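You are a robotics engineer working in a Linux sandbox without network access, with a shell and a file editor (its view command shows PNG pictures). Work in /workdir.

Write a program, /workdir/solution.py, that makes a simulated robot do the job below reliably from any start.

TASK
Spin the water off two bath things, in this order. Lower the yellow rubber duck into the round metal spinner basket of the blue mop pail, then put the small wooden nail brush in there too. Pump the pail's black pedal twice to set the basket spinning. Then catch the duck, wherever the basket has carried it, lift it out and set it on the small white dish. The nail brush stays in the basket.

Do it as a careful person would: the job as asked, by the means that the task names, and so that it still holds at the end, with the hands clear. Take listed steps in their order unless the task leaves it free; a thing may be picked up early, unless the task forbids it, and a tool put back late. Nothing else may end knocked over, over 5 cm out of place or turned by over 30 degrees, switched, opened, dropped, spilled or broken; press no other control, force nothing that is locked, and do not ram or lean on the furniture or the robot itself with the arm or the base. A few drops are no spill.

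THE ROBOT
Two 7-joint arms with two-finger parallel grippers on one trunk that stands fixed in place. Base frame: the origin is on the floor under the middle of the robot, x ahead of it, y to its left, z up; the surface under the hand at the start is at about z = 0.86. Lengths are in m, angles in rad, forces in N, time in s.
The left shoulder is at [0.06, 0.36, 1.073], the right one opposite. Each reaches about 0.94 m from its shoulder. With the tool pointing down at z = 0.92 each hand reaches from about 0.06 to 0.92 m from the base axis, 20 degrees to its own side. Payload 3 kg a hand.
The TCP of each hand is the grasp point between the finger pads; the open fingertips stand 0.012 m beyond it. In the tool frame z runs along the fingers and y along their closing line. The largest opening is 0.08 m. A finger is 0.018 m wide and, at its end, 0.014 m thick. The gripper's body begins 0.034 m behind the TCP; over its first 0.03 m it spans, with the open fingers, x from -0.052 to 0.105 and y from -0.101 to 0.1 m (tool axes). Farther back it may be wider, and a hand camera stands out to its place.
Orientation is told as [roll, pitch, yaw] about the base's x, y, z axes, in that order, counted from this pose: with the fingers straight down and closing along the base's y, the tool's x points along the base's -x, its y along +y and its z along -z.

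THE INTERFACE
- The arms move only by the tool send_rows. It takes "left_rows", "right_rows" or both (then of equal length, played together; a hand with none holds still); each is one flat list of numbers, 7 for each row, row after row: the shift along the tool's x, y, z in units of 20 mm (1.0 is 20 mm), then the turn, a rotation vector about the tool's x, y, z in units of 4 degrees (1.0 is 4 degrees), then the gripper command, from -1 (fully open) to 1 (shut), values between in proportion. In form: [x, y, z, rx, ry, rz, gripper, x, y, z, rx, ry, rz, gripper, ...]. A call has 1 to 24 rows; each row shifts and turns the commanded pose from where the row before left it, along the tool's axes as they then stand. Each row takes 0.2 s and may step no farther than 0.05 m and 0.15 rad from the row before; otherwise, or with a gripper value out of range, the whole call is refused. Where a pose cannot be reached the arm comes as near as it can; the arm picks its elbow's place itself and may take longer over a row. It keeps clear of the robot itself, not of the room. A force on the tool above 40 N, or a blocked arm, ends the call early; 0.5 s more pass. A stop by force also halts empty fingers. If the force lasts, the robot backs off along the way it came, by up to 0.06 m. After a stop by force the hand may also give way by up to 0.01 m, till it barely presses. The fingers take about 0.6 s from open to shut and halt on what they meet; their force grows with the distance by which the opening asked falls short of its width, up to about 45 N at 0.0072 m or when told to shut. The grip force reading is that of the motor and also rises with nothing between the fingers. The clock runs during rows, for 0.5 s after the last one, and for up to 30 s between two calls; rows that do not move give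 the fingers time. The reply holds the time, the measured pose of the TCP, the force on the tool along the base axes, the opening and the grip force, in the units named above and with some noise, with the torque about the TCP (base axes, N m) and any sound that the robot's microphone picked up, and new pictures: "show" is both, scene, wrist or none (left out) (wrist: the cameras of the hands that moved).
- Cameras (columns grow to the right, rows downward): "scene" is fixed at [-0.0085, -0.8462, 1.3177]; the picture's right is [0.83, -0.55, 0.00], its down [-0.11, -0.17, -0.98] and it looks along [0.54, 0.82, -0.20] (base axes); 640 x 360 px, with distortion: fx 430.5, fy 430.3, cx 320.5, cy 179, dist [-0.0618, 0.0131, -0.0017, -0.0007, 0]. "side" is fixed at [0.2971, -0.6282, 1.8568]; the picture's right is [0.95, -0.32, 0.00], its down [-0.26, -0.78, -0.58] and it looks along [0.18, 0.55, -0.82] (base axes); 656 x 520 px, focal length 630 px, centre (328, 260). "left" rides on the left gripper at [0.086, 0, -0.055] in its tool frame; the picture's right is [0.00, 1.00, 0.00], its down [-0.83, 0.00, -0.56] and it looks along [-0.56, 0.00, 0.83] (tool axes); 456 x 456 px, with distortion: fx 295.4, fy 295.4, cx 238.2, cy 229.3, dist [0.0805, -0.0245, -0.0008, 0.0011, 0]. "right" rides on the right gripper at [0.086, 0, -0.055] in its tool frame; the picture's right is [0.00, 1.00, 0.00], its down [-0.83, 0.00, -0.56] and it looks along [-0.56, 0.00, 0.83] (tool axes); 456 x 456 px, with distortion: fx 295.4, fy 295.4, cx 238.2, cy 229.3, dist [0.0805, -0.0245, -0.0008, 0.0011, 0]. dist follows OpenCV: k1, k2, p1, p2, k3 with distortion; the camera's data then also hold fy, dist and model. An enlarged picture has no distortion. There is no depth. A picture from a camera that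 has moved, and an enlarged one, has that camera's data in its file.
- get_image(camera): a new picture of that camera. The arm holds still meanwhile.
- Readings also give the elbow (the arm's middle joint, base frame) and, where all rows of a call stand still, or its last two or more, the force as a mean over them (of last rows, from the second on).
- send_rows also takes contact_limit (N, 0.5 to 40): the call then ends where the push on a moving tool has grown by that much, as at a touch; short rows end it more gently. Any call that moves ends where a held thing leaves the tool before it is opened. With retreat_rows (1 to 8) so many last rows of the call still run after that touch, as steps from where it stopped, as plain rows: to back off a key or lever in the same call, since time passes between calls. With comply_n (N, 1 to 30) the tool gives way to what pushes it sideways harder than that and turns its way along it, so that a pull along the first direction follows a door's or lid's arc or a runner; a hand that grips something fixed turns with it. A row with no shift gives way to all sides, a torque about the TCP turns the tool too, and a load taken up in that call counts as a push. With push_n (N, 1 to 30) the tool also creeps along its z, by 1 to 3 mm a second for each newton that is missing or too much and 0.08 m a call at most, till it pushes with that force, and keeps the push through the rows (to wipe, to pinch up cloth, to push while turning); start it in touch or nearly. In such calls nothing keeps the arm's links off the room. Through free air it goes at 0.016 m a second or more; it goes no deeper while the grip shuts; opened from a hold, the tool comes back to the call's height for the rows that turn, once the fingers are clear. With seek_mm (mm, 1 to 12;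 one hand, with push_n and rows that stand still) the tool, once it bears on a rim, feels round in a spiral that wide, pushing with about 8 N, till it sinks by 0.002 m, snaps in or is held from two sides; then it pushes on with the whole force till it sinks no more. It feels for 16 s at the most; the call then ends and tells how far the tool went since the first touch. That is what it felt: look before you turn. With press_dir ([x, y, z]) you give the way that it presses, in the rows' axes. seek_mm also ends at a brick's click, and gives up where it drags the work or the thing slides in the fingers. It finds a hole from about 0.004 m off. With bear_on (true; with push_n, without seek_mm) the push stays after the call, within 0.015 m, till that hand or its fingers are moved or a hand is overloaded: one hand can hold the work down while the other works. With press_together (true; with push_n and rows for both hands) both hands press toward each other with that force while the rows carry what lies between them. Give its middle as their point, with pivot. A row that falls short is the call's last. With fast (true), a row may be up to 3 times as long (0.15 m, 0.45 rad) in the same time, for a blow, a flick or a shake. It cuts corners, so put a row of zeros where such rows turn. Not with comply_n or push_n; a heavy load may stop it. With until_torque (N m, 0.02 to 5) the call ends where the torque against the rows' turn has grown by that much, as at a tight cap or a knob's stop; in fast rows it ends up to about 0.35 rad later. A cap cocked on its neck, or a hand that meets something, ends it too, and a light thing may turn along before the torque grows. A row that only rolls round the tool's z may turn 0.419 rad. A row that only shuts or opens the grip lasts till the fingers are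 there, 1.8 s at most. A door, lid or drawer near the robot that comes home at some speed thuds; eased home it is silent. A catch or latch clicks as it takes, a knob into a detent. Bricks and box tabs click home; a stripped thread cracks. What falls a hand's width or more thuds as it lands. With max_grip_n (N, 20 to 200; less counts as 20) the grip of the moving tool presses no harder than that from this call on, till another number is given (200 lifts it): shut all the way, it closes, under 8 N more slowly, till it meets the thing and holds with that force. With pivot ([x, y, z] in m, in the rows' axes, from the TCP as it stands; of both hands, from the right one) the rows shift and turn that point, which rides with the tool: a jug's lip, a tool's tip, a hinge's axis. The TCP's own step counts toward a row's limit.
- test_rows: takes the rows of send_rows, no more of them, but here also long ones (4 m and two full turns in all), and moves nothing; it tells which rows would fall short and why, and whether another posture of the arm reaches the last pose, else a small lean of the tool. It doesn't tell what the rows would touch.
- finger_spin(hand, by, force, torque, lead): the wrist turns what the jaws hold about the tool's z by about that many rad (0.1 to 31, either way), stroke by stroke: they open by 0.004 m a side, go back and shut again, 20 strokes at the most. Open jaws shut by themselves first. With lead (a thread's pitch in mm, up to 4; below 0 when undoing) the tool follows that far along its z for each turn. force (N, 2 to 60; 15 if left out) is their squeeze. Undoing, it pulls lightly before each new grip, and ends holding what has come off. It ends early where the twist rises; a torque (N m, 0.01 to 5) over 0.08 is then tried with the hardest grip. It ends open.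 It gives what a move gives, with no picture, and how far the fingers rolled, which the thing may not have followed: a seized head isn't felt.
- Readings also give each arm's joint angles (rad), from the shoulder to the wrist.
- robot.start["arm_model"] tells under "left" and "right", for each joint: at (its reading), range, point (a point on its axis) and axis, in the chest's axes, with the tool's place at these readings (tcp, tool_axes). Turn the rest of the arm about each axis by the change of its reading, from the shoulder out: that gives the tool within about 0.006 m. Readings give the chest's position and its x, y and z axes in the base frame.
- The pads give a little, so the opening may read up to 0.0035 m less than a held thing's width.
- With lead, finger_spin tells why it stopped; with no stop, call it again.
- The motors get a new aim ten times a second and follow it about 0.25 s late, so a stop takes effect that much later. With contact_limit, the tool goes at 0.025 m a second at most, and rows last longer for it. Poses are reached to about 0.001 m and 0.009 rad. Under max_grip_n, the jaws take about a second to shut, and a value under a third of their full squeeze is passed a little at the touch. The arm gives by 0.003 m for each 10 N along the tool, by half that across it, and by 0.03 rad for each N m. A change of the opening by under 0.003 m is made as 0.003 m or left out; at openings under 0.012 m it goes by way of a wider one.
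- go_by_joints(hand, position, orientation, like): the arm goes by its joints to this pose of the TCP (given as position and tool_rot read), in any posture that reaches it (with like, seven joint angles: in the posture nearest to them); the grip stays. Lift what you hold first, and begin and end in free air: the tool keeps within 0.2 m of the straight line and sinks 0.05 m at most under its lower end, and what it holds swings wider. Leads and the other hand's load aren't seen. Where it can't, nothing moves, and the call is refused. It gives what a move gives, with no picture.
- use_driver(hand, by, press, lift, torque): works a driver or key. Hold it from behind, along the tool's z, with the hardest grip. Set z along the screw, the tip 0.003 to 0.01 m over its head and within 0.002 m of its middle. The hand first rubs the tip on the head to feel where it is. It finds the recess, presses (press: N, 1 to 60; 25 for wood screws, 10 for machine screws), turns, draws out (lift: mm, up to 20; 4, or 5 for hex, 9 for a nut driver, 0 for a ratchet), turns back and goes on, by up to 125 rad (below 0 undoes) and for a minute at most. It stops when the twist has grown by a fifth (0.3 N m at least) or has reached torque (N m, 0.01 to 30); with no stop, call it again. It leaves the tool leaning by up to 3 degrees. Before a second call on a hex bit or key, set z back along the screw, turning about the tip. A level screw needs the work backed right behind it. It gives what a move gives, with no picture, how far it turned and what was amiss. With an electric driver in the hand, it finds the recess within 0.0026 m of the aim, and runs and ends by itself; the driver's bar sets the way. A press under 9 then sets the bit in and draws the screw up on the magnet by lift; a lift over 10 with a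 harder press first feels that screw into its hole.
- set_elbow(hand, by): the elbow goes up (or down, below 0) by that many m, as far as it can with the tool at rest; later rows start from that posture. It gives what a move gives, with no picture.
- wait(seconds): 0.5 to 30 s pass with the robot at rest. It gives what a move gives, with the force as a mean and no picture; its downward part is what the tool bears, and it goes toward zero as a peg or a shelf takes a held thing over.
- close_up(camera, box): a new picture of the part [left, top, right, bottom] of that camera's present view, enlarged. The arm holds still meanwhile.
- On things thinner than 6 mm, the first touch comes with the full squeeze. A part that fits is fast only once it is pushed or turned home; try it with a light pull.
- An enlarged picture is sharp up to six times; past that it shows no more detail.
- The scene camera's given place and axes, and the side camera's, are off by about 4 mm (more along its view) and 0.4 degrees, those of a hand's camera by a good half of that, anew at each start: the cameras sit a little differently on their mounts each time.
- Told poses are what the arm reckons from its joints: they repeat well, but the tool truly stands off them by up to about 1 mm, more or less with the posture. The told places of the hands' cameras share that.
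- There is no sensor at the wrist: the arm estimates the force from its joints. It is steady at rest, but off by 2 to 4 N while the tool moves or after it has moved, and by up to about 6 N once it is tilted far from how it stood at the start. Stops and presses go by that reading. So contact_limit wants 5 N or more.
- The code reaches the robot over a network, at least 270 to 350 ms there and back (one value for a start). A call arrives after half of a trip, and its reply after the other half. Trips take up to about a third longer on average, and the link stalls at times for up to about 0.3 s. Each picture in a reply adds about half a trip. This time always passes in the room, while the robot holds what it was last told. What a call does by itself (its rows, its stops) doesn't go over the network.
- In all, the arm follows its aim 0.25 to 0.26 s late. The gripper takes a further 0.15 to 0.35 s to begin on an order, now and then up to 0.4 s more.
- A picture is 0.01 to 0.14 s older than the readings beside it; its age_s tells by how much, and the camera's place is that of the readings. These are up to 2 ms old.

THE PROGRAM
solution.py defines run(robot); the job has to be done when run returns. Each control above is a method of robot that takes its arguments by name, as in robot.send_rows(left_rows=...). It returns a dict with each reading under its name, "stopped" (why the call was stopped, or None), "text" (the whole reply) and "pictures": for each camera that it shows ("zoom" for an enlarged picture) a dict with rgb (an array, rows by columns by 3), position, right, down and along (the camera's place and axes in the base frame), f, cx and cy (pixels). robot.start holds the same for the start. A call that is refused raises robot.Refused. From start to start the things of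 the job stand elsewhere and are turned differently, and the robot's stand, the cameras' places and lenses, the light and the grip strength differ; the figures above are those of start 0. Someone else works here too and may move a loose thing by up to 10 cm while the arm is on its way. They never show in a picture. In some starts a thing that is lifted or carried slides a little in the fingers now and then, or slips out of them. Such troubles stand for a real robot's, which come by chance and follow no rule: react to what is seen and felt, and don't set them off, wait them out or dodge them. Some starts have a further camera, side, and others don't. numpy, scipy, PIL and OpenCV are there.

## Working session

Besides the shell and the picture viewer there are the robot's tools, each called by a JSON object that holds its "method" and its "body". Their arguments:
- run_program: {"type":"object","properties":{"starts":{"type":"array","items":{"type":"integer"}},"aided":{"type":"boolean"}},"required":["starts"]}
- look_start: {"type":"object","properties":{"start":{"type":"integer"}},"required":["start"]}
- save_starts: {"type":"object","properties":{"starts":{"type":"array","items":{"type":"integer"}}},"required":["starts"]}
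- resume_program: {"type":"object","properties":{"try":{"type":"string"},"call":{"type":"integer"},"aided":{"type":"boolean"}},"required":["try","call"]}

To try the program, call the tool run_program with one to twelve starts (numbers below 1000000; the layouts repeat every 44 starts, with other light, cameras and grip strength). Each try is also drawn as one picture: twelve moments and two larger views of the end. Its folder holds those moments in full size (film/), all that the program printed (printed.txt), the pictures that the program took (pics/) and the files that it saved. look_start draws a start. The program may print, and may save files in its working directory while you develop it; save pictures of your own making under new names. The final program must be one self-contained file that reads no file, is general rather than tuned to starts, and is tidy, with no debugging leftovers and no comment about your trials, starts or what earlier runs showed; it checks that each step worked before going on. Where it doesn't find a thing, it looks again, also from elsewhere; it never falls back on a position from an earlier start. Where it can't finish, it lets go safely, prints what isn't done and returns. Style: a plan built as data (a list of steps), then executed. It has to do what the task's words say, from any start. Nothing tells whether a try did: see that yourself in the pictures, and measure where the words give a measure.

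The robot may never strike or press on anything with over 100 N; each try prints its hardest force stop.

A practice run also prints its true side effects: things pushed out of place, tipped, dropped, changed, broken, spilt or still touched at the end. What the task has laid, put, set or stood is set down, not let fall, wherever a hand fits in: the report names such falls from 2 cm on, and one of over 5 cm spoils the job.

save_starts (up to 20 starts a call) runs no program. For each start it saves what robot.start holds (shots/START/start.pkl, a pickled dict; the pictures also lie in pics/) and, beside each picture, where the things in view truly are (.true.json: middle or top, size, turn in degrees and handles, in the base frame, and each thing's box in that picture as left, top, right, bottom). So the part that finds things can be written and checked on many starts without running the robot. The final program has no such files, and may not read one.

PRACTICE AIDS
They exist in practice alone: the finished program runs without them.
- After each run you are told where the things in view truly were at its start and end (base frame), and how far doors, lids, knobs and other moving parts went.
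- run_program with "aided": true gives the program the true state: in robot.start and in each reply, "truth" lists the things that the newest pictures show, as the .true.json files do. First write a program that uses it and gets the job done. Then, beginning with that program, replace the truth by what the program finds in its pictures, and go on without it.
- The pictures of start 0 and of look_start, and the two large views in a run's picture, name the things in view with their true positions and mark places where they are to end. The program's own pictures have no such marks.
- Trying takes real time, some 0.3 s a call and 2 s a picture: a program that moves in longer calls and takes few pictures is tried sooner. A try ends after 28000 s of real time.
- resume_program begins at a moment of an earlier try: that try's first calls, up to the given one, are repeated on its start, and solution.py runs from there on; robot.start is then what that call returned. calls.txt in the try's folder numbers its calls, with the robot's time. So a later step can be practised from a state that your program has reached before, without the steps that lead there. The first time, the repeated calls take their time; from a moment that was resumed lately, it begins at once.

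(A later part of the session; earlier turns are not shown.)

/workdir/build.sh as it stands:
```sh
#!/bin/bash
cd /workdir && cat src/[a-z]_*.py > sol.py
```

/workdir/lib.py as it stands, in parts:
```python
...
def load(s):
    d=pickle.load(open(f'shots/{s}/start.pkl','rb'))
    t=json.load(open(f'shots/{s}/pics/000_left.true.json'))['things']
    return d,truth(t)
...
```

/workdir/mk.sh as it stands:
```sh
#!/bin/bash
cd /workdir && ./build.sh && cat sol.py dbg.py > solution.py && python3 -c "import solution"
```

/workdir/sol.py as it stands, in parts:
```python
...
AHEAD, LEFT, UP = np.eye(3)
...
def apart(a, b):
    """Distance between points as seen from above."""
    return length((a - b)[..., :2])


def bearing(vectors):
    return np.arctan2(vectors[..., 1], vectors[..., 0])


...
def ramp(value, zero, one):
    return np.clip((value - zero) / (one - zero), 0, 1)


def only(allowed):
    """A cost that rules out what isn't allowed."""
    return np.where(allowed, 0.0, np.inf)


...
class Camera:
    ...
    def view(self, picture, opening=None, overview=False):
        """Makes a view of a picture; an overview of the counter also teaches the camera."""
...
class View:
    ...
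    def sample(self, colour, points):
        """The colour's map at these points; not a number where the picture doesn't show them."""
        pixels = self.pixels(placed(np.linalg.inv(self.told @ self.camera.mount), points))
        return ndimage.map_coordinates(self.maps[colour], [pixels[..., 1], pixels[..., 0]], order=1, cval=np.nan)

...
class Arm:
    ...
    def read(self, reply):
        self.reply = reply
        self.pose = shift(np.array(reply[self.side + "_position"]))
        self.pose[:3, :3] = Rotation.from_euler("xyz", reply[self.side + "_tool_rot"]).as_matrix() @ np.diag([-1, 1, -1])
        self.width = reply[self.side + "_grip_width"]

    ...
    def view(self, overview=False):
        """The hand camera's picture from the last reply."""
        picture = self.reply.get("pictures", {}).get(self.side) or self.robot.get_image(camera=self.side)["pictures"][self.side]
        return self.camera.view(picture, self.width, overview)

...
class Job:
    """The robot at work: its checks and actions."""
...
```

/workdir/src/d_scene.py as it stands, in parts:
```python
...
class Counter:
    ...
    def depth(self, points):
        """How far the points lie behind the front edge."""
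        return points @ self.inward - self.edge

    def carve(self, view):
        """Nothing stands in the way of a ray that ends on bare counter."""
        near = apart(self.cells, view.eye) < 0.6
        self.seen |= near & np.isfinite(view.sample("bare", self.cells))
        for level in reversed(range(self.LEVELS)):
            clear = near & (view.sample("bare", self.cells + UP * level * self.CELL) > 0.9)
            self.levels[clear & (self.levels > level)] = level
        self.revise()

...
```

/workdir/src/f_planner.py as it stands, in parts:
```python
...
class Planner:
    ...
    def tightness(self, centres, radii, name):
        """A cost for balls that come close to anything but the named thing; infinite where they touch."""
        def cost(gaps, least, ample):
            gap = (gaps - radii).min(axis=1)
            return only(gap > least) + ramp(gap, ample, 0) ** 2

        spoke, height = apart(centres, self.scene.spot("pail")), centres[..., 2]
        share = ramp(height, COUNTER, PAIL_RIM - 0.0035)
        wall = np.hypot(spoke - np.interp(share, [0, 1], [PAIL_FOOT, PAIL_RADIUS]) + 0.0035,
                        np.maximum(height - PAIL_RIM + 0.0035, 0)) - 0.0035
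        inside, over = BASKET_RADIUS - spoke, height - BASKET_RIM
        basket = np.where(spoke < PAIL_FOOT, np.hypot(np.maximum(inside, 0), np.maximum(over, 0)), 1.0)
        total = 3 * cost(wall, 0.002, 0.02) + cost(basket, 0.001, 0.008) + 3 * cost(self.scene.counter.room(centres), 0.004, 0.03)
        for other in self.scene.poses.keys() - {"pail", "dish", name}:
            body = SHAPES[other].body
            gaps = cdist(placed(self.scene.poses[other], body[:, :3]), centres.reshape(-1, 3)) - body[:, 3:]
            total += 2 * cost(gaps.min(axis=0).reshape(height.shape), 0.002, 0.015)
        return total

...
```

View /workdir/view/a.png

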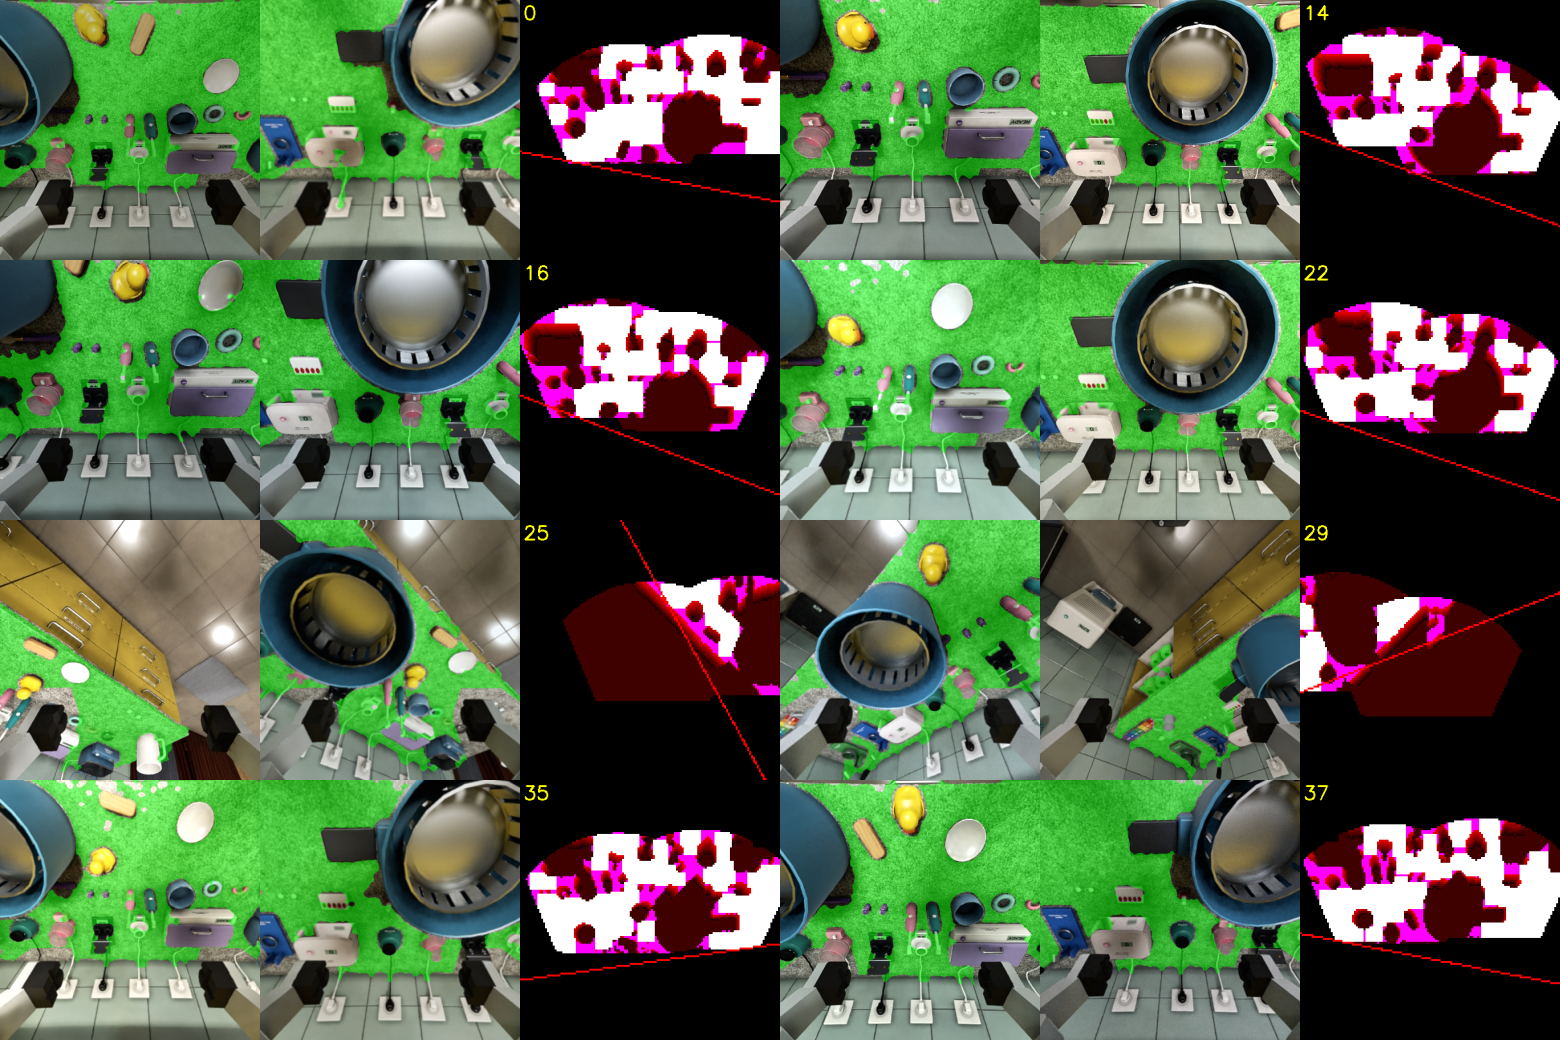

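```bash
cd /workdir && python3 - <<'EOF'
def sub(f,a,b):
    s=open(f).read();assert s.count(a)==1,(f,a,s.count(a));open(f,'w').write(s.replace(a,b))
f='src/d_scene.py'
sub(f,'''        near = apart(self.cells, view.eye) < 0.6
        self.seen |= near & np.isfinite''','''        self.seen |= np.isfinite''')
sub(f,'''clear = near & (view.sample("bare", self.cells + UP * level * self.CELL) > 0.9)''','''clear = view.sample("bare", self.cells + UP * level * self.CELL) > 0.9''')
EOF
./mk.sh; python3 - <<'EOF'
import os;os.chdir('/workdir')
import sys;sys.path.insert(0,'.')
import lib
from sol import *
class R:pass
o=''
for s in sorted(int(x) for x in os.listdir('shots')):
    d,t=lib.load(s);d['pictures']={k:d['pictures'][k] for k in('left','right')}
    r=R();r.start=d;job=Job(r);sc=job.scene
    ax=np.array(t['pedal']['axis']);b=np.array(t['basket']['top'])
    o+=f'{s}:{np.degrees(bearing(sc.counter.inward)-bearing(ax)):.0f},{sc.counter.depth(b):.2f}  '
print(o)
EOF
(SHORT=1 python3 t16.py 3 5 6 8 9 11 15 19 23 30 > view/a.txt & SHORT=1 python3 t16.py 31 32 34 39 41 42 43 17 18 25 29 40 > view/b.txt; wait); cat view/a.txt view/b.txt
```

```text
0:-9,0.22  1:1,0.13  2:1,0.12  3:0,0.14  4:0,0.14  5:0,0.14  6:0,0.13  7:0,0.09  8:0,0.14  9:1,0.13  10:-1,0.13  11:0,0.14  12:1,0.13  13:1,0.14  14:0,0.13  15:-1,0.14  16:0,-0.00  17:-1,0.18  18:-0,0.15  19:0,0.14  20:0,0.14  21:0,0.08  22:0,0.13  23:0,0.14  24:0,0.11  25:-1,0.16  26:0,0.14  27:0,0.12  28:1,0.13  29:0,0.20  30:1,0.13  31:0,0.14  32:0,0.14  33:0,0.12  34:-1,0.14  35:0,0.13  36:0,0.13  37:-21,0.32  38:0,0.12  39:1,0.13  40:-1,0.16  41:0,0.14  42:0,0.13  43:0,0.14  44:0,0.13  45:0,0.12  46:-1,0.13  47:0,0.14  61:0,0.19  62:-0,0.14  
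3 duck   [l c 0.3 lean0.15 sp0.61 tw 2.4 sk-15 > l c 2.0 lean0.30 sp0.68 tw-2.2 0.4s] r0.041 f9 fall0.003
3 brush  [r c 0.5 lean0.45 sp0.65 tw-0.8 sk -0 > r c 3.7 lean0.00 sp0.67 tw-0.8 3.4s] r0.051 f-167 fall0.018
5 duck   [l c 0.4 lean0.00 sp0.68 tw 0.6 sk-15 > l c 1.4 lean0.15 sp0.68 tw-2.3 0.4s] r0.041 f9 fall0.003
5 brush  [aside l c 0.1 lean0.00 sp0.52 tw 1.2 sk  0 > l c 2.3 lean0.00 sp0.54 tw-1.3 4.7s] [r c 0.5 lean0.45 sp0.64 tw-0.7 sk  0 > r c 3.7 lean0.00 sp0.67 tw-2.2 5.9s] r0.051 f167 fall0.018
6 duck   [r c 0.0 lean0.00 sp0.60 tw-0.2 sk-15 > r c 0.6 lean0.00 sp0.65 tw-0.0 0.3s] r0.050 f10 fall0.000
6 brush  [r c 2.2 lean0.45 sp0.62 tw-2.1 sk-45 > r c 2.2 lean0.00 sp0.62 tw-2.5 0.4s] r0.049 f9 fall0.019
8 duck   [l c 0.5 lean0.00 sp0.66 tw 0.4 sk 75 > l c 1.7 lean0.00 sp0.70 tw-2.3 0.3s] r0.049 f-56 fall0.000
8 brush  [aside l c 0.1 lean0.00 sp0.49 tw-1.0 sk  0 > l c 2.3 lean0.00 sp0.54 tw-1.3 3.2s] [r c 0.3 lean0.30 sp0.67 tw-0.7 sk  0 > r c 1.3 lean0.00 sp0.67 tw-0.9 0.3s] r0.038 f-163 fall0.016
9 duck   [l c 0.2 lean0.00 sp0.66 tw-0.1 sk-45 > l c 2.3 lean0.15 sp0.70 tw-2.2 0.4s] r0.047 f31 fall0.003
9 brush  [aside l c 0.0 lean0.00 sp0.60 tw 1.0 sk  0 > l c 1.7 lean0.00 sp0.56 tw-1.2 3.6s] [r c 0.3 lean0.30 sp0.63 tw-0.7 sk  0 > r c 1.7 lean0.00 sp0.65 tw-1.3 0.8s] r0.046 f14 fall0.016
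11 duck   [l c 0.3 lean0.15 sp0.61 tw-2.6 sk -0 > l c 1.1 lean0.15 sp0.68 tw-2.3 0.5s] r0.050 f0 fall0.001
11 brush  [r c 4.1 lean0.45 sp0.70 tw-2.1 sk-30 > r c 1.9 lean0.00 sp0.67 tw-1.1 2.3s] r0.047 f19 fall0.018
15 duck   [l c 0.2 lean0.15 sp0.54 tw-0.1 sk 15 > l c 1.1 lean0.15 sp0.68 tw-2.3 0.4s] r0.049 f-10 fall0.001
15 brush  [l c 1.8 lean0.45 sp0.65 tw 1.9 sk 15 > l c 5.0 lean0.30 sp0.70 tw-2.6 3.4s] r0.047 f-16 fall0.023
19 duck   [l c 0.6 lean0.15 sp0.55 tw 0.4 sk-75 > l c 2.1 lean0.00 sp0.69 tw-2.4 0.5s] r0.042 f53 fall0.003
19 brush  [aside l c 0.5 lean0.00 sp0.53 tw-0.1 sk 15 > l c 0.2 lean0.00 sp0.51 tw-1.2 1.9s] [r c 0.3 lean0.30 sp0.54 tw-0.8 sk  0 > r c 1.5 lean0.00 sp0.54 tw-1.8 0.5s] r0.045 f0 fall0.016
23 duck   [l c 1.4 lean0.60 sp0.66 tw 1.5 sk 75 > l c 3.4 lean0.60 sp0.70 tw 1.6 0.8s] r0.049 f72 fall0.012
23 brush  [l c 0.3 lean0.30 sp0.51 tw 0.7 sk -0 > l c 2.1 lean0.15 sp0.70 tw-2.1 0.3s] r0.041 f0 fall0.018
30 duck   [l c 0.3 lean0.15 sp0.48 tw-1.7 sk 15 > l c 1.0 lean0.15 sp0.67 tw-2.2 0.4s] r0.049 f-10 fall0.001
30 brush  [r c 0.5 lean0.45 sp0.63 tw-0.8 sk  0 > r c 2.0 lean0.00 sp0.61 tw-1.6 1.2s] r0.050 f0 fall0.018
31 duck   [l c 1.0 lean0.60 sp0.59 tw-2.6 sk  0 > l c 2.6 lean0.45 sp0.63 tw-2.3 1.0s] r0.048 f0 fall0.011
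31 brush  [r c 0.4 lean0.30 sp0.64 tw-1.5 sk  0 > r c 2.4 lean0.00 sp0.67 tw-1.1 1.2s] r0.046 f-166 fall0.016
32 duck   [l c 0.2 lean0.15 sp0.66 tw 0.8 sk  0 > l c 0.9 lean0.15 sp0.67 tw-2.2 0.4s] r0.050 f0 fall0.001
32 brush  [aside r c 0.1 lean0.00 sp0.66 tw-0.4 sk  0 > r c 0.0 lean0.00 sp0.63 tw-0.7 3.0s] [r c 0.5 lean0.45 sp0.50 tw-0.7 sk  0 > r c 1.8 lean0.00 sp0.61 tw-1.6 1.4s] r0.050 f180 fall0.018
34 duck   [r c 0.4 lean0.00 sp0.62 tw-0.4 sk 45 > r c 0.7 lean0.00 sp0.62 tw-0.1 0.4s] r0.047 f-31 fall0.000
34 brush  [l c 0.3 lean0.30 sp0.50 tw 0.4 sk  0 > l c 3.3 lean0.15 sp0.70 tw-1.4 2.1s] r0.050 f-0 fall0.018
39 duck   [l c 1.0 lean0.45 sp0.61 tw 0.9 sk-60 > l c 3.5 lean0.45 sp0.69 tw 0.7 0.6s] r0.044 f-85 fall0.008
39 brush  [l c 0.4 lean0.30 sp0.49 tw 0.0 sk  0 > l c 1.7 lean0.15 sp0.68 tw-2.5 0.2s] r0.041 f0 fall0.018
41 duck   [l c 0.1 lean0.00 sp0.58 tw-1.0 sk 15 > l c 0.8 lean0.00 sp0.67 tw-2.2 0.3s] r0.050 f-10 fall0.000
41 brush  [r c 0.6 lean0.45 sp0.68 tw-0.5 sk -0 > r c 2.0 lean0.00 sp0.63 tw-1.7 1.4s] r0.050 f0 fall0.018
42 duck   [l c 0.3 lean0.15 sp0.63 tw 1.2 sk-15 > l c 2.0 lean0.30 sp0.68 tw-2.2 0.4s] r0.041 f9 fall0.003
42 brush  [aside l c 0.0 lean0.00 sp0.51 tw-0.1 sk  0 > l c 1.7 lean0.00 sp0.56 tw-1.2 4.2s] [r c 0.5 lean0.45 sp0.60 tw-0.6 sk  0 > r c 3.7 lean0.00 sp0.67 tw-0.8 6.9s] r0.051 f13 fall0.018
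43 duck   [l c 0.2 lean0.15 sp0.62 tw 0.2 sk-15 > l c 1.1 lean0.15 sp0.68 tw-2.3 0.4s] r0.049 f10 fall0.001
43 brush  [r c 0.4 lean0.30 sp0.60 tw-0.9 sk  0 > r c 2.3 lean0.00 sp0.67 tw-2.2 1.2s] r0.046 f-14 fall0.016
17 duck   [l c 1.0 lean0.45 sp0.36 tw-0.1 sk-45 > l c 1.5 lean0.30 sp0.45 tw 0.6 0.2s] r0.045 f15 fall0.003
17 brush  [l c 0.6 lean0.30 sp0.37 tw-1.9 sk  0 > l c 3.0 lean0.15 sp0.41 tw-2.2 2.7s] r0.050 f0 fall0.018
18 duck   [r c 0.3 lean0.00 sp0.58 tw-1.4 sk 30 > r c 2.2 lean0.15 sp0.40 tw 0.0 0.5s] r0.052 f-9 fall0.003
18 brush  [r c 0.4 lean0.30 sp0.37 tw-1.2 sk  0 > r c 1.9 lean0.00 sp0.42 tw-0.0 1.3s] r0.046 f14 fall0.016
25 duck   [r c 0.9 lean0.00 sp0.68 tw-1.4 sk  0 > r c 2.1 lean0.15 sp0.46 tw-0.0 0.7s] r0.050 f-0 fall0.004
25 brush  [r c 0.9 lean0.30 sp0.44 tw-0.1 sk-15 > r c 1.9 lean0.00 sp0.47 tw 0.4 2.0s] r0.045 f-163 fall0.016
29 duck   [l c 0.7 lean0.00 sp0.35 tw-0.2 sk-30 > l c 2.2 lean0.15 sp0.50 tw-0.1 0.6s] r0.052 f9 fall0.003
29 brush  [l c 0.5 lean0.30 sp0.37 tw 0.1 sk  0 > l c 2.5 lean0.15 sp0.53 tw 0.5 1.7s] r0.044 f180 fall0.018
40 duck   [r c 0.5 lean0.30 sp0.54 tw-0.8 sk 15 > r c 1.4 lean0.30 sp0.45 tw 0.1 0.3s] r0.049 f-10 fall0.004
40 brush  [r c 1.3 lean0.30 sp0.47 tw-0.6 sk-30 > r c 2.2 lean0.00 sp0.40 tw-1.6 2.2s] r0.022 f59 fall0.016
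```

```bash
cd /workdir && python3 - <<'EOF'
def sub(f,a,b):
    s=open(f).read();assert s.count(a)==1,(f,a,s.count(a));open(f,'w').write(s.replace(a,b))
f='src/f_planner.py'
sub(f,"return only(gap > least) + ramp(gap, ample, 0) ** 2","return only(gap > least) + (np.maximum(ample - gap, 0) / ample) ** 2")
sub(f,"2 * cost(gaps.min(axis=0).reshape(height.shape), 0.002, 0.015)",'2 * cost(gaps.min(axis=0).reshape(height.shape), -0.005, 0.015)')
EOF
./mk.sh
```

```text
(no output)
```

{"method": "run_program", "body": {"starts": [3,6,17,23], "aided": true}}

```text
start 3: the program ran to its end; ended at 420 s after 95 calls; force stops 0; side effects: none; picture: runs/020_start3/film.png
truly, at the start (base frame, m): rubber duck middle [0.73, 0.174, 0.898], turned -90.0 degrees; mop spinner basket top [0.73, -0.15, 0.978], turned 1.0 degrees; nail brush middle [0.634, 0.257, 0.877], turned 47.0 degrees; mop pail pedal middle [0.73, -0.367, 0.956], turned to -0.0 degrees (shut 0.0, open 42.0); tablet dish middle [0.731, 0.41, 0.867], turned -71.0 degrees; mop spinner basket middle [0.73, -0.15, 1.001], turned to 1.3 degrees (shut 0.0, open 360.0)
truly, at the end (base frame, m): rubber duck middle [0.693, -0.136, 1.016], turned 3.0 degrees; mop spinner basket top [0.73, -0.15, 0.978], turned 1.0 degrees; nail brush middle [0.767, -0.178, 0.995], turned 140.0 degrees; mop pail pedal middle [0.73, -0.367, 0.956], turned to -0.0 degrees (shut 0.0, open 42.0); tablet dish middle [0.731, 0.41, 0.867], turned -71.0 degrees
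truly, parts that move: mop pail pedal turns from 0 (shut) to 42 (open) degrees: -0 at the start, -0 to -0 on the way, -0 at the end; mop spinner basket turns from 0 (shut) to 360 (open) degrees: 1.3 at the start, 1.3 to 1.3 on the way, 1.3 at the end; brush washer switch slides from 0 (shut) to 14 (open) mm: 0 at the start, 0 to 0 on the way, 0 at the end; toothbrush button slides from 0 (shut) to 4 (open) mm: -0 at the start, -0 to -0 on the way, -0 at the end; steriliser start button slides from 0 (shut) to 4 (open) mm: -0 at the start, -0 to -0 on the way, -0 at the end; steriliser lid turns from 0 (shut) to 100 (open) degrees: -0 at the start, -0 to -0 on the way, -0 at the end; nail polish drawer slides from 0 (shut) to 370 (open) mm: 0 at the start, 0 to 0 on the way, 0 at the end; brush washer disc turns from 0 (shut) to 360 (open) degrees: -0 at the start, -0 to -0 on the way, -0 at the end
0.766 -0.176 0.995) yaw 139 up -1.00 ERR -0.9 1.5 0.0 yaw -1 tilt 180 2 views 0.5s
 357.8 #83  look [ 0.72 -0.4   0.88] right c0.1 (0.745 -0.401 1.190) head 180 lean 0.12 span 0.65 tw 2.4 op 0.080
 362.0 #84   swivel 63 right [-0.949, 0.883, 1.548, 1.281, -0.946, 1.62, -2.768] [0.9, -0.4, 0.8]
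 362.0 #84   mount [-0.2  0.   1.7] [-1.9  2.7 -4.8] 9 2106 0.0s
 362.0 #84  search 0.08 brush (0.875 -0.299 0.878) yaw 136 up 0.00 ERR 107.9 -120.8 -117.0 yaw -4 tilt 180 1 views 0.3s
 362.0 #84  look [0.72 0.1  0.88] left c0.8 (0.707 0.121 1.190) head -60 lean 0.12 span 0.70 tw 0.1 op 0.080
 373.7 #86   swivel 68 right [-2.531, 1.1, 2.416, 2.133, -0.681, 1.895, 0.766] [0.2, -1.2, 2.0]
 379.4 #87   mount [ 0.1  3.1 -0. ] [-4.6  2.3 -4. ] 49 14541 0.2s
 379.4 #87  search 0.37 brush (0.796 -0.161 0.995) yaw -40 up 1.00 ERR 28.7 17.1 0.0 yaw -0 tilt 180 1 views 0.3s
 379.4 #87  look [ 0.73 -0.15  0.98] right c0.8 (0.699 -0.158 1.190) head 15 lean 0.03 span 0.66 tw -0.8 op 0.080
 391.2 #89   off right [-1.6  2.3  1.3] 0.008 span 0.661 tw -0.83 [-0.476, 0.63, 1.19, 1.253, -0.579, 1.59, 0.342] [1.2, 0.2, 1.6]
 391.2 #89   swivel 41 right [-0.476, 0.63, 1.19, 1.253, -0.579, 1.59, 0.342] [1.2, 0.2, 1.6]
 391.2 #89  look [ 0.73 -0.15  0.98] right c0.3 (0.728 -0.149 1.190) head 120 lean 0.12 span 0.69 tw 1.0 op 0.080
 395.8 #90   swivel 55 right [-0.305, 0.815, 1.269, 1.014, -0.909, 1.766, -1.454] [-2.0, -0.4, -0.5]
 395.8 #90  look [ 0.72 -0.6   0.88] right c0.1 (0.713 -0.626 1.190) head 75 lean 0.12 span 0.69 tw 0.9 op 0.080
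 400.8 #91   swivel 53 right [-0.942, 0.813, 1.204, 0.956, -0.888, 1.772, -1.393] [-0.1, -0.8, 1.6]
 400.8 #91   mount [-0.6  1.9 -2.2] [ 0.2  3.  -3.1] 13 2988 0.1s
 400.8 #91  search 0.00 none 1 views 0.0s
 400.8 #91  look [0.72 0.35 0.88] left c0.6 (0.695 0.349 1.190) head -0 lean 0.12 span 0.66 tw 0.8 op 0.080
 407.0 #92   swivel 66 right [-2.546, 1.07, 2.41, 2.119, -0.658, 1.888, 0.744] [-0.3, -0.4, 0.4]
 411.5 #93   mount [0.1 3.1 0. ] [-4.5  2.3 -4.3] 55 17419 0.2s
 411.5 #93  search 0.00 none 1 views 0.0s
 411.5 #93  look [0.72 0.55 0.88] left c0.1 (0.696 0.542 1.190) head 15 lean 0.12 span 0.69 tw 0.8 op 0.080
 415.1 #94   mount [0.1 3.2 0. ] [-4.3  2.3 -4.6] 61 18906 0.3s
 415.1 #94  search 0.00 none 1 views 0.0s
stopped: the brush was not found
not done: put the brush into the basket
not done: pump the pedal twice and let the basket spin
not done: set the duck on the dish
not done: leave the brush in the basket
 420.1 #95 END cpu 45 spin 1.3

start 6: the program ran to its end; ended at 278 s after 63 calls; force stops 0; side effects: none; picture: runs/020_start6/film.png
truly, at the start (base frame, m): rubber duck middle [0.631, 0.037, 0.898], turned -95.0 degrees; mop spinner basket top [0.73, -0.2, 0.978], turned 1.0 degrees; nail brush middle [0.731, -0.012, 0.877], turned -177.0 degrees; mop pail pedal middle [0.73, -0.417, 0.956], turned to -0.0 degrees (shut 0.0, open 42.0); tablet dish middle [0.649, 0.265, 0.867], turned 175.0 degrees; mop spinner basket middle [0.73, -0.2, 1.001], turned to 1.3 degrees (shut 0.0, open 360.0); spin mop pail middle [0.73, -0.21, 0.98], turned 0.0 degrees
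truly, at the end (base frame, m): rubber duck middle [0.738, -0.155, 1.016], turned -105.0 degrees; mop spinner basket top [0.73, -0.2, 0.978], turned 1.0 degrees; nail brush middle [0.808, -0.03, 0.877], turned -177.0 degrees; mop pail pedal middle [0.73, -0.417, 0.956], turned to -0.0 degrees (shut 0.0, open 42.0); tablet dish middle [0.649, 0.265, 0.867], turned 175.0 degrees
truly, parts that move: mop pail pedal turns from 0 (shut) to 42 (open) degrees: -0 at the start, -0 to -0 on the way, -0 at the end; mop spinner basket turns from 0 (shut) to 360 (open) degrees: 1.3 at the start, 1.3 to 1.3 on the way, 1.3 at the end; brush washer switch slides from 0 (shut) to 14 (open) mm: 0 at the start, 0 to 0 on the way, 0 at the end; toothbrush button slides from 0 (shut) to 4 (open) mm: -0 at the start, -0 to -0 on the way, -0 at the end; steriliser start button slides from 0 (shut) to 4 (open) mm: -0 at the start, -0 to -0 on the way, -0 at the end; nail polish drawer slides from 0 (shut) to 370 (open) mm: 0 at the start, 0 to 0 on the way, 0 at the end; brush washer disc turns from 0 (shut) to 360 (open) degrees: -0 at the start, -0 to -0 on the way, -0 at the end
.67 tw 1.3 op 0.080
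 243.7 #56   mount [ 0.6 -0.6 -2.2] [-4.3 -1.3 -0.6] 116 69874 0.9s
 243.7 #56  search 0.71 brush (0.809 -0.029 0.877) yaw -177 up 1.00 ERR 1.0 0.5 0.0 yaw -0 tilt 0 1 views 0.4s
 243.7 #56  look [ 0.81 -0.03  0.88] left c2.7 (0.738 0.093 1.190) head -60 lean 0.21 span 0.68 tw 0.1 op 0.080
 249.2 #57   mount [ 0.6 -0.6 -2.2] [-4.5 -1.3 -0.5] 122 74487 0.6s
 249.2 #57 NOTE brush (0.809 -0.030 0.877) yaw -177 up 1.00 ERR 1.2 -0.1 0.0 yaw -0 tilt 0 score 0.68 edge 0 0.158
 249.2 #57   transfer ('brush', 'pail')  inf None > None
 249.2 #57   transfer ('brush', 'pail') True inf None > None
put the brush into the basket: no safe grip on the brush was found; trying again
 249.2 #57  look [ 0.81 -0.03  0.88] left c2.6 (0.748 0.197 1.190) head -75 lean 0.41 span 0.65 tw -0.3 op 0.080
 252.9 #58   mount [ 0.6 -0.6 -2.2] [-4.6 -1.3 -0.6] 128 78636 0.8s
 252.9 #58  search 0.56 brush (0.809 -0.031 0.877) yaw -178 up 1.00 ERR 1.3 -0.5 0.0 yaw -1 tilt 0 1 views 0.5s
 252.9 #58  look [ 0.81 -0.03  0.88] left c2.6 (0.673 0.006 1.190) head -15 lean 0.21 span 0.65 tw 1.0 op 0.080
 258.4 #59   mount [ 0.6 -0.7 -2.2] [-4.7 -1.3 -0.6] 134 83231 0.8s
 258.4 #59 NOTE brush (0.809 -0.030 0.877) yaw -177 up 1.00 ERR 1.0 -0.1 0.0 yaw 0 tilt 0 score 0.71 edge 0 0.158
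 258.4 #59   transfer ('brush', 'pail')  inf None > None
 258.4 #59   transfer ('brush', 'pail') True inf None > None
put the brush into the basket: no safe grip on the brush was found; trying again
 258.4 #59  look [ 0.81 -0.03  0.88] left c2.5 (0.668 -0.030 1.190) head -0 lean 0.21 span 0.67 tw 1.3 op 0.080
 262.8 #60   mount [ 0.6 -0.6 -2.2] [-4.6 -1.3 -0.6] 140 87834 1.2s
 262.8 #60  search 0.70 brush (0.809 -0.029 0.877) yaw 3 up 1.00 ERR 0.7 0.6 0.0 yaw -0 tilt 0 1 views 0.4s
 262.8 #60  look [ 0.81 -0.03  0.88] left c2.7 (0.738 0.093 1.190) head -60 lean 0.21 span 0.68 tw 0.1 op 0.080
 268.5 #61   mount [ 0.6 -0.6 -2.2] [-4.6 -1.3 -0.5] 146 92365 0.9s
 268.5 #61 NOTE brush (0.809 -0.030 0.877) yaw -178 up 1.00 ERR 1.1 -0.2 0.0 yaw -1 tilt 0 score 0.69 edge 0 0.158
 268.5 #61   transfer ('brush', 'pail')  inf None > None
 268.5 #61   transfer ('brush', 'pail') True inf None > None
put the brush into the basket: no safe grip on the brush was found; trying again
stopped: too many attempts went wrong
not done: put the brush into the basket
not done: pump the pedal twice and let the basket spin
not done: set the duck on the dish
not done: leave the brush in the basket
 277.4 #63 END cpu 65 spin 1.3

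start 17: the program ran to its end; ended at 260 s after 57 calls; force stops 0; side effects: none; picture: runs/020_start17/film.png
truly, at the start (base frame, m): rubber duck middle [0.496, 0.663, 0.898], turned -140.0 degrees; mop spinner basket top [0.587, 0.445, 0.978], turned 46.0 degrees; nail brush middle [0.294, 0.656, 0.877], turned 83.0 degrees; mop pail pedal middle [0.74, 0.292, 0.956], turned to -0.0 degrees (shut 0.0, open 42.0); tablet dish middle [0.185, 0.764, 0.867], turned -91.0 degrees; mop spinner basket middle [0.587, 0.445, 1.001], turned to 1.3 degrees (shut 0.0, open 360.0); spin mop pail middle [0.594, 0.439, 0.98], turned 45.0 degrees
truly, at the end (base frame, m): rubber duck middle [0.496, 0.663, 0.898], turned -140.0 degrees; mop spinner basket top [0.587, 0.445, 0.978], turned 46.0 degrees; nail brush middle [0.294, 0.656, 0.877], turned 83.0 degrees; mop pail pedal middle [0.74, 0.292, 0.956], turned to -0.0 degrees (shut 0.0, open 42.0); tablet dish middle [0.185, 0.764, 0.867], turned -91.0 degrees; mop spinner basket middle [0.587, 0.445, 1.001], turned to 1.3 degrees (shut 0.0, open 360.0); electric toothbrush middle [0.513, 0.795, 0.966], turned -45.0 degrees; wax disc middle [0.177, -0.714, 0.866], turned -45.0 degrees; electric toothbrush middle [0.463, 0.845, 0.966], turned -45.0 degrees; wax warmer lid middle [0.268, -0.947, 0.969], turned to -0.0 degrees (shut 0.0, open 100.0); wax warmer dial middle [0.22, -0.86, 0.898], turned to 0.0 degrees (shut 0.0, open 140.0); wax disc middle [0.131, -0.76, 0.866], turned -45.0 degrees
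truly, parts that move: mop pail pedal turns from 0 (shut) to 42 (open) degrees: -0 at the start, -0 to -0 on the way, -0 at the end; mop spinner basket turns from 0 (shut) to 360 (open) degrees: 1.3 at the start, 1.3 to 1.3 on the way, 1.3 at the end; wax warmer lid turns from 0 (shut) to 100 (open) degrees: -0 at the start, -0 to -0 on the way, -0 at the end; wax warmer dial turns from 0 (shut) to 140 (open) degrees: 0 at the start, 0 to 0 on the way, 0 at the end; brush washer switch slides from 0 (shut) to 14 (open) mm: 0 at the start, 0 to 0 on the way, 0 at the end; polish mixer cup turns from 0 (shut) to 360 (open) degrees: -0 at the start, -0 to -0 on the way, -0 at the end; toothbrush button slides from 0 (shut) to 4 (open) mm: -0 at the start, -0 to -0 on the way, -0 at the end
NOTE pail (0.587 0.446 0.860) yaw 1 up 1.00 ERR 0.5 0.5 score 0.91 edge 44 0.178
 221.2 #49  pedal 0.22 pedal (0.588 0.445 0.860) yaw -33 up 1.00 ERR yaw 11.6
 221.2 #49  look [0.77 0.33 0.95] left c0.3 (0.728 0.316 1.190) head 15 lean 0.03 span 0.66 tw 1.1 op 0.080
 224.6 #50   mount [1.4 1.6 0.4] [-1.9 -3.2 -3.7] 98 66753 1.1s
 224.6 #50  look [0.77 0.33 0.95] left c0.4 (0.768 0.331 1.190) head -90 lean 0.12 span 0.70 tw -0.8 op 0.080
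 230.9 #51   swivel 38 left [-2.611, -0.716, 2.276, 0.915, 0.401, 1.676, -1.705] [-0.3, 1.9, 0.0]
 230.9 #51   mount [1.4 1.6 0.3] [-1.7 -3.3 -3.8] 102 69399 0.9s
 230.9 #51  pedal 0.26 pedal (0.587 0.446 0.860) yaw -44 up 1.00 ERR yaw 0.5
 230.9 #51  pedal 0.15 pedal (0.588 0.446 0.860) yaw -34 up 1.00 ERR yaw 11.4
 230.9 #51  pedal 0.26 pedal (0.587 0.446 0.860) yaw -44 up 1.00 ERR yaw 0.5
find the things: the pedal was not found; trying again
 230.9 #51  look [0.59 0.45 0.98] left c0.1 (0.587 0.444 1.190) head -90 lean 0.12 span 0.55 tw -1.0 op 0.080
 236.2 #52  search 0.84 pail (0.587 0.445 0.860) yaw 1 up 1.00 ERR 0.5 0.0 1 views 0.1s
 236.2 #52  look [0.59 0.45 0.98] left c0.2 (0.589 0.445 1.190) head -0 lean 0.12 span 0.58 tw 0.6 op 0.080
 240.4 #53 NOTE pail (0.588 0.446 0.860) yaw -0 up 1.00 ERR 0.6 0.5 score 0.91 edge 44 0.178
 240.4 #53  pedal 0.22 pedal (0.588 0.445 0.860) yaw -33 up 1.00 ERR yaw 11.6
 240.4 #53  look [0.77 0.33 0.95] left c0.3 (0.728 0.316 1.190) head 15 lean 0.03 span 0.66 tw 1.1 op 0.080
 243.7 #54   mount [1.4 1.6 0.4] [-1.8 -3.3 -3.8] 106 73546 1.1s
 243.7 #54  look [0.77 0.33 0.95] left c0.4 (0.768 0.331 1.190) head -90 lean 0.12 span 0.70 tw -0.8 op 0.080
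 249.9 #55   swivel 38 left [-2.609, -0.719, 2.274, 0.915, 0.401, 1.676, -1.703] [0.3, 1.5, 0.3]
 249.9 #55   mount [1.4 1.7 0.3] [-1.6 -3.2 -3.7] 111 77663 1.1s
 249.9 #55  pedal 0.25 pedal (0.587 0.447 0.860) yaw -45 up 1.00 ERR yaw 0.5
 249.9 #55  pedal 0.19 pedal (0.587 0.446 0.860) yaw -45 up 1.00 ERR yaw 0.5
 249.9 #55  pedal 0.25 pedal (0.587 0.447 0.860) yaw -45 up 1.00 ERR yaw 0.5
find the things: the pedal was not found; trying again
stopped: too many attempts went wrong
not done: find the things
not done: lower the duck into the basket
not done: put the brush into the basket
not done: pump the pedal twice and let the basket spin
not done: set the duck on the dish
not done: leave the brush in the basket
 259.5 #57   swivel -68 left [-2.52, 1.1, 2.407, 2.124, -0.681, 1.902, 0.763] [0.4, 2.5, -1.1]
 259.5 #57 END cpu 60 spin 1.3

start 23: the program ran to its end; ended at 866 s after 209 calls; force stops 0; side effects: none; picture: runs/020_start23/film.png
truly, at the start (base frame, m): rubber duck middle [0.883, 0.268, 0.898], turned -53.0 degrees; mop spinner basket top [0.78, -0.05, 0.978], turned 1.0 degrees; nail brush middle [0.712, 0.179, 0.877], turned 159.0 degrees; mop pail pedal middle [0.78, -0.267, 0.956], turned to -0.0 degrees (shut 0.0, open 42.0); tablet dish middle [0.708, 0.364, 0.867], turned 107.0 degrees; mop spinner basket middle [0.78, -0.05, 1.001], turned to 1.3 degrees (shut 0.0, open 360.0); spin mop pail middle [0.78, -0.06, 0.98], turned 0.0 degrees
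truly, at the end (base frame, m): rubber duck middle [0.718, -0.068, 1.016], turned 101.0 degrees; mop spinner basket top [0.779, -0.051, 0.978], turned 156.0 degrees; nail brush middle [0.785, -0.1, 0.995], turned 118.0 degrees; mop pail pedal middle [0.78, -0.267, 0.956], turned to -0.0 degrees (shut 0.0, open 42.0); tablet dish middle [0.708, 0.364, 0.867], turned 107.0 degrees; foot file middle [0.33, -1.004, 1.088], turned 180.0 degrees
truly, parts that move: mop pail pedal turns from 0 (shut) to 42 (open) degrees: -0 at the start, -0 to 42 on the way, -0 at the end; mop spinner basket turns from 0 (shut) to 360 (open) degrees: 1.3 at the start, 1.2 to 3763 on the way, 3759.6 at the end; brush washer switch slides from 0 (shut) to 14 (open) mm: 0 at the start, 0 to 0 on the way, 0 at the end; polish mixer cup turns from 0 (shut) to 360 (open) degrees: -0 at the start, -0 to -0 on the way, -0 at the end; toothbrush button slides from 0 (shut) to 4 (open) mm: -0 at the start, -0 to -0 on the way, -0 at the end; steriliser start button slides from 0 (shut) to 4 (open) mm: -0 at the start, -0 to -0 on the way, -0 at the end; charger contact bridge turns from 0 (shut) to 115 (open) degrees: 115 at the start, 115 to 115 on the way, 115 at the end; brush washer disc turns from 0 (shut) to 360 (open) degrees: -0 at the start, -0 to -0 on the way, -0 at the end
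P stopped in row 3 (right hand): the force on the tool changed by as much as was asked; the commanded pose now l
 802.1 #194   off right [ 2.9  0.7 21.2] 0.002 span 0.685 tw 1.84 [0.215, 0.756, 0.358, 1.002, -0.162, 1.548, -2.557] [1.1, 1.2, -0.6]
set the duck on the dish: the hand met something on its way down; trying again
 804.5 #195  look [ 0.78 -0.05  0.98] left c1.8 (0.726 0.001 1.190) head -45 lean 0.21 span 0.70 tw 0.5 op 0.080
 822.3 #199   swivel -43 left [-0.01, 0.773, 0.956, 0.929, -0.593, 1.473, -0.075] [0.0, 0.1, 0.8]
 822.3 #199  search 0.80 pail (0.779 -0.052 0.860) yaw 2 up 1.00 ERR -0.2 -1.3 1 views 0.1s
 822.3 #199  look [ 0.78 -0.05  0.98] right c1.8 (0.747 -0.044 1.190) head 165 lean 0.27 span 0.70 tw 1.7 op 0.080
 839.8 #203   off right [-2.4  1.9 -0. ] 0.005 span 0.695 tw 1.67 [0.244, 0.609, 0.403, 0.988, -0.433, 1.403, -2.292] [0.4, 1.7, -1.3]
 839.8 #203 NOTE pail (0.779 -0.052 0.860) yaw -1 up 1.00 ERR -0.5 -0.5 score 0.86 edge 0 0.149
 839.8 #203  search 0.33 duck (0.717 -0.070 0.978) yaw 101 up 1.00 ERR -1.0 -1.2 -0.5 yaw -1 tilt 2 2 views 1.5s
 839.8 #203 NOTE duck (0.717 -0.070 0.978) yaw 102 up 1.00 ERR -0.5 -1.0 -0.5 yaw 0 tilt 2 score 0.33 edge 0 0.149
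 839.8 #203   transfer ('duck', 'dish')  inf None > None
 839.8 #203   transfer ('duck', 'dish') True 39.3 right c35.9 (0.715 -0.054 1.035) head 177 lean 0.15 span 0.69 tw 1.9 op 0.072 > right c3.5 (0.739 -0.476 0.917) head -15 lean 0.15 span 0.57 tw -0.9 op 0.054
 839.8 #203   transfer ('duck', 'dish')  inf None > None
 839.8 #203 MOVE ('duck', 'dish') right c35.9 (0.715 -0.054 1.035) head 177 lean 0.15 span 0.69 tw 1.9 op 0.072 aside True held [0.012 0.016 0.056] 0.4s
 849.0 #205   swivel 22 right [0.166, 0.775, 0.48, 0.88, -0.25, 1.618, -2.56] [0.4, 0.7, 0.0]
 849.0 #205  lower to 0.070 left -0.0004
 849.0 #205  track 0.28 duck (0.715 -0.069 0.978) yaw 101 up 1.00 ERR -2.9 -0.2 -0.5 yaw -1 tilt 2
 852.6 #206   STOP stopped in row 3 (right hand): the force on the tool changed by as much as was asked; the commanded pose now l
 852.6 #206   off right [ 2.6  0.9 20.1] 0.007 span 0.685 tw 1.87 [0.15, 0.775, 0.478, 1.002, -0.25, 1.559, -2.552] [1.3, 1.5, -1.0]
 852.6 #206   swivel 22 right [0.15, 0.775, 0.478, 1.002, -0.25, 1.559, -2.552] [1.3, 1.5, -1.0]
set the duck on the dish: the hand met something on its way down; trying again
stopped: too many attempts went wrong
not done: set the duck on the dish
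not done: leave the brush in the basket
 865.6 #209 END cpu 69 spin 3755.6
```

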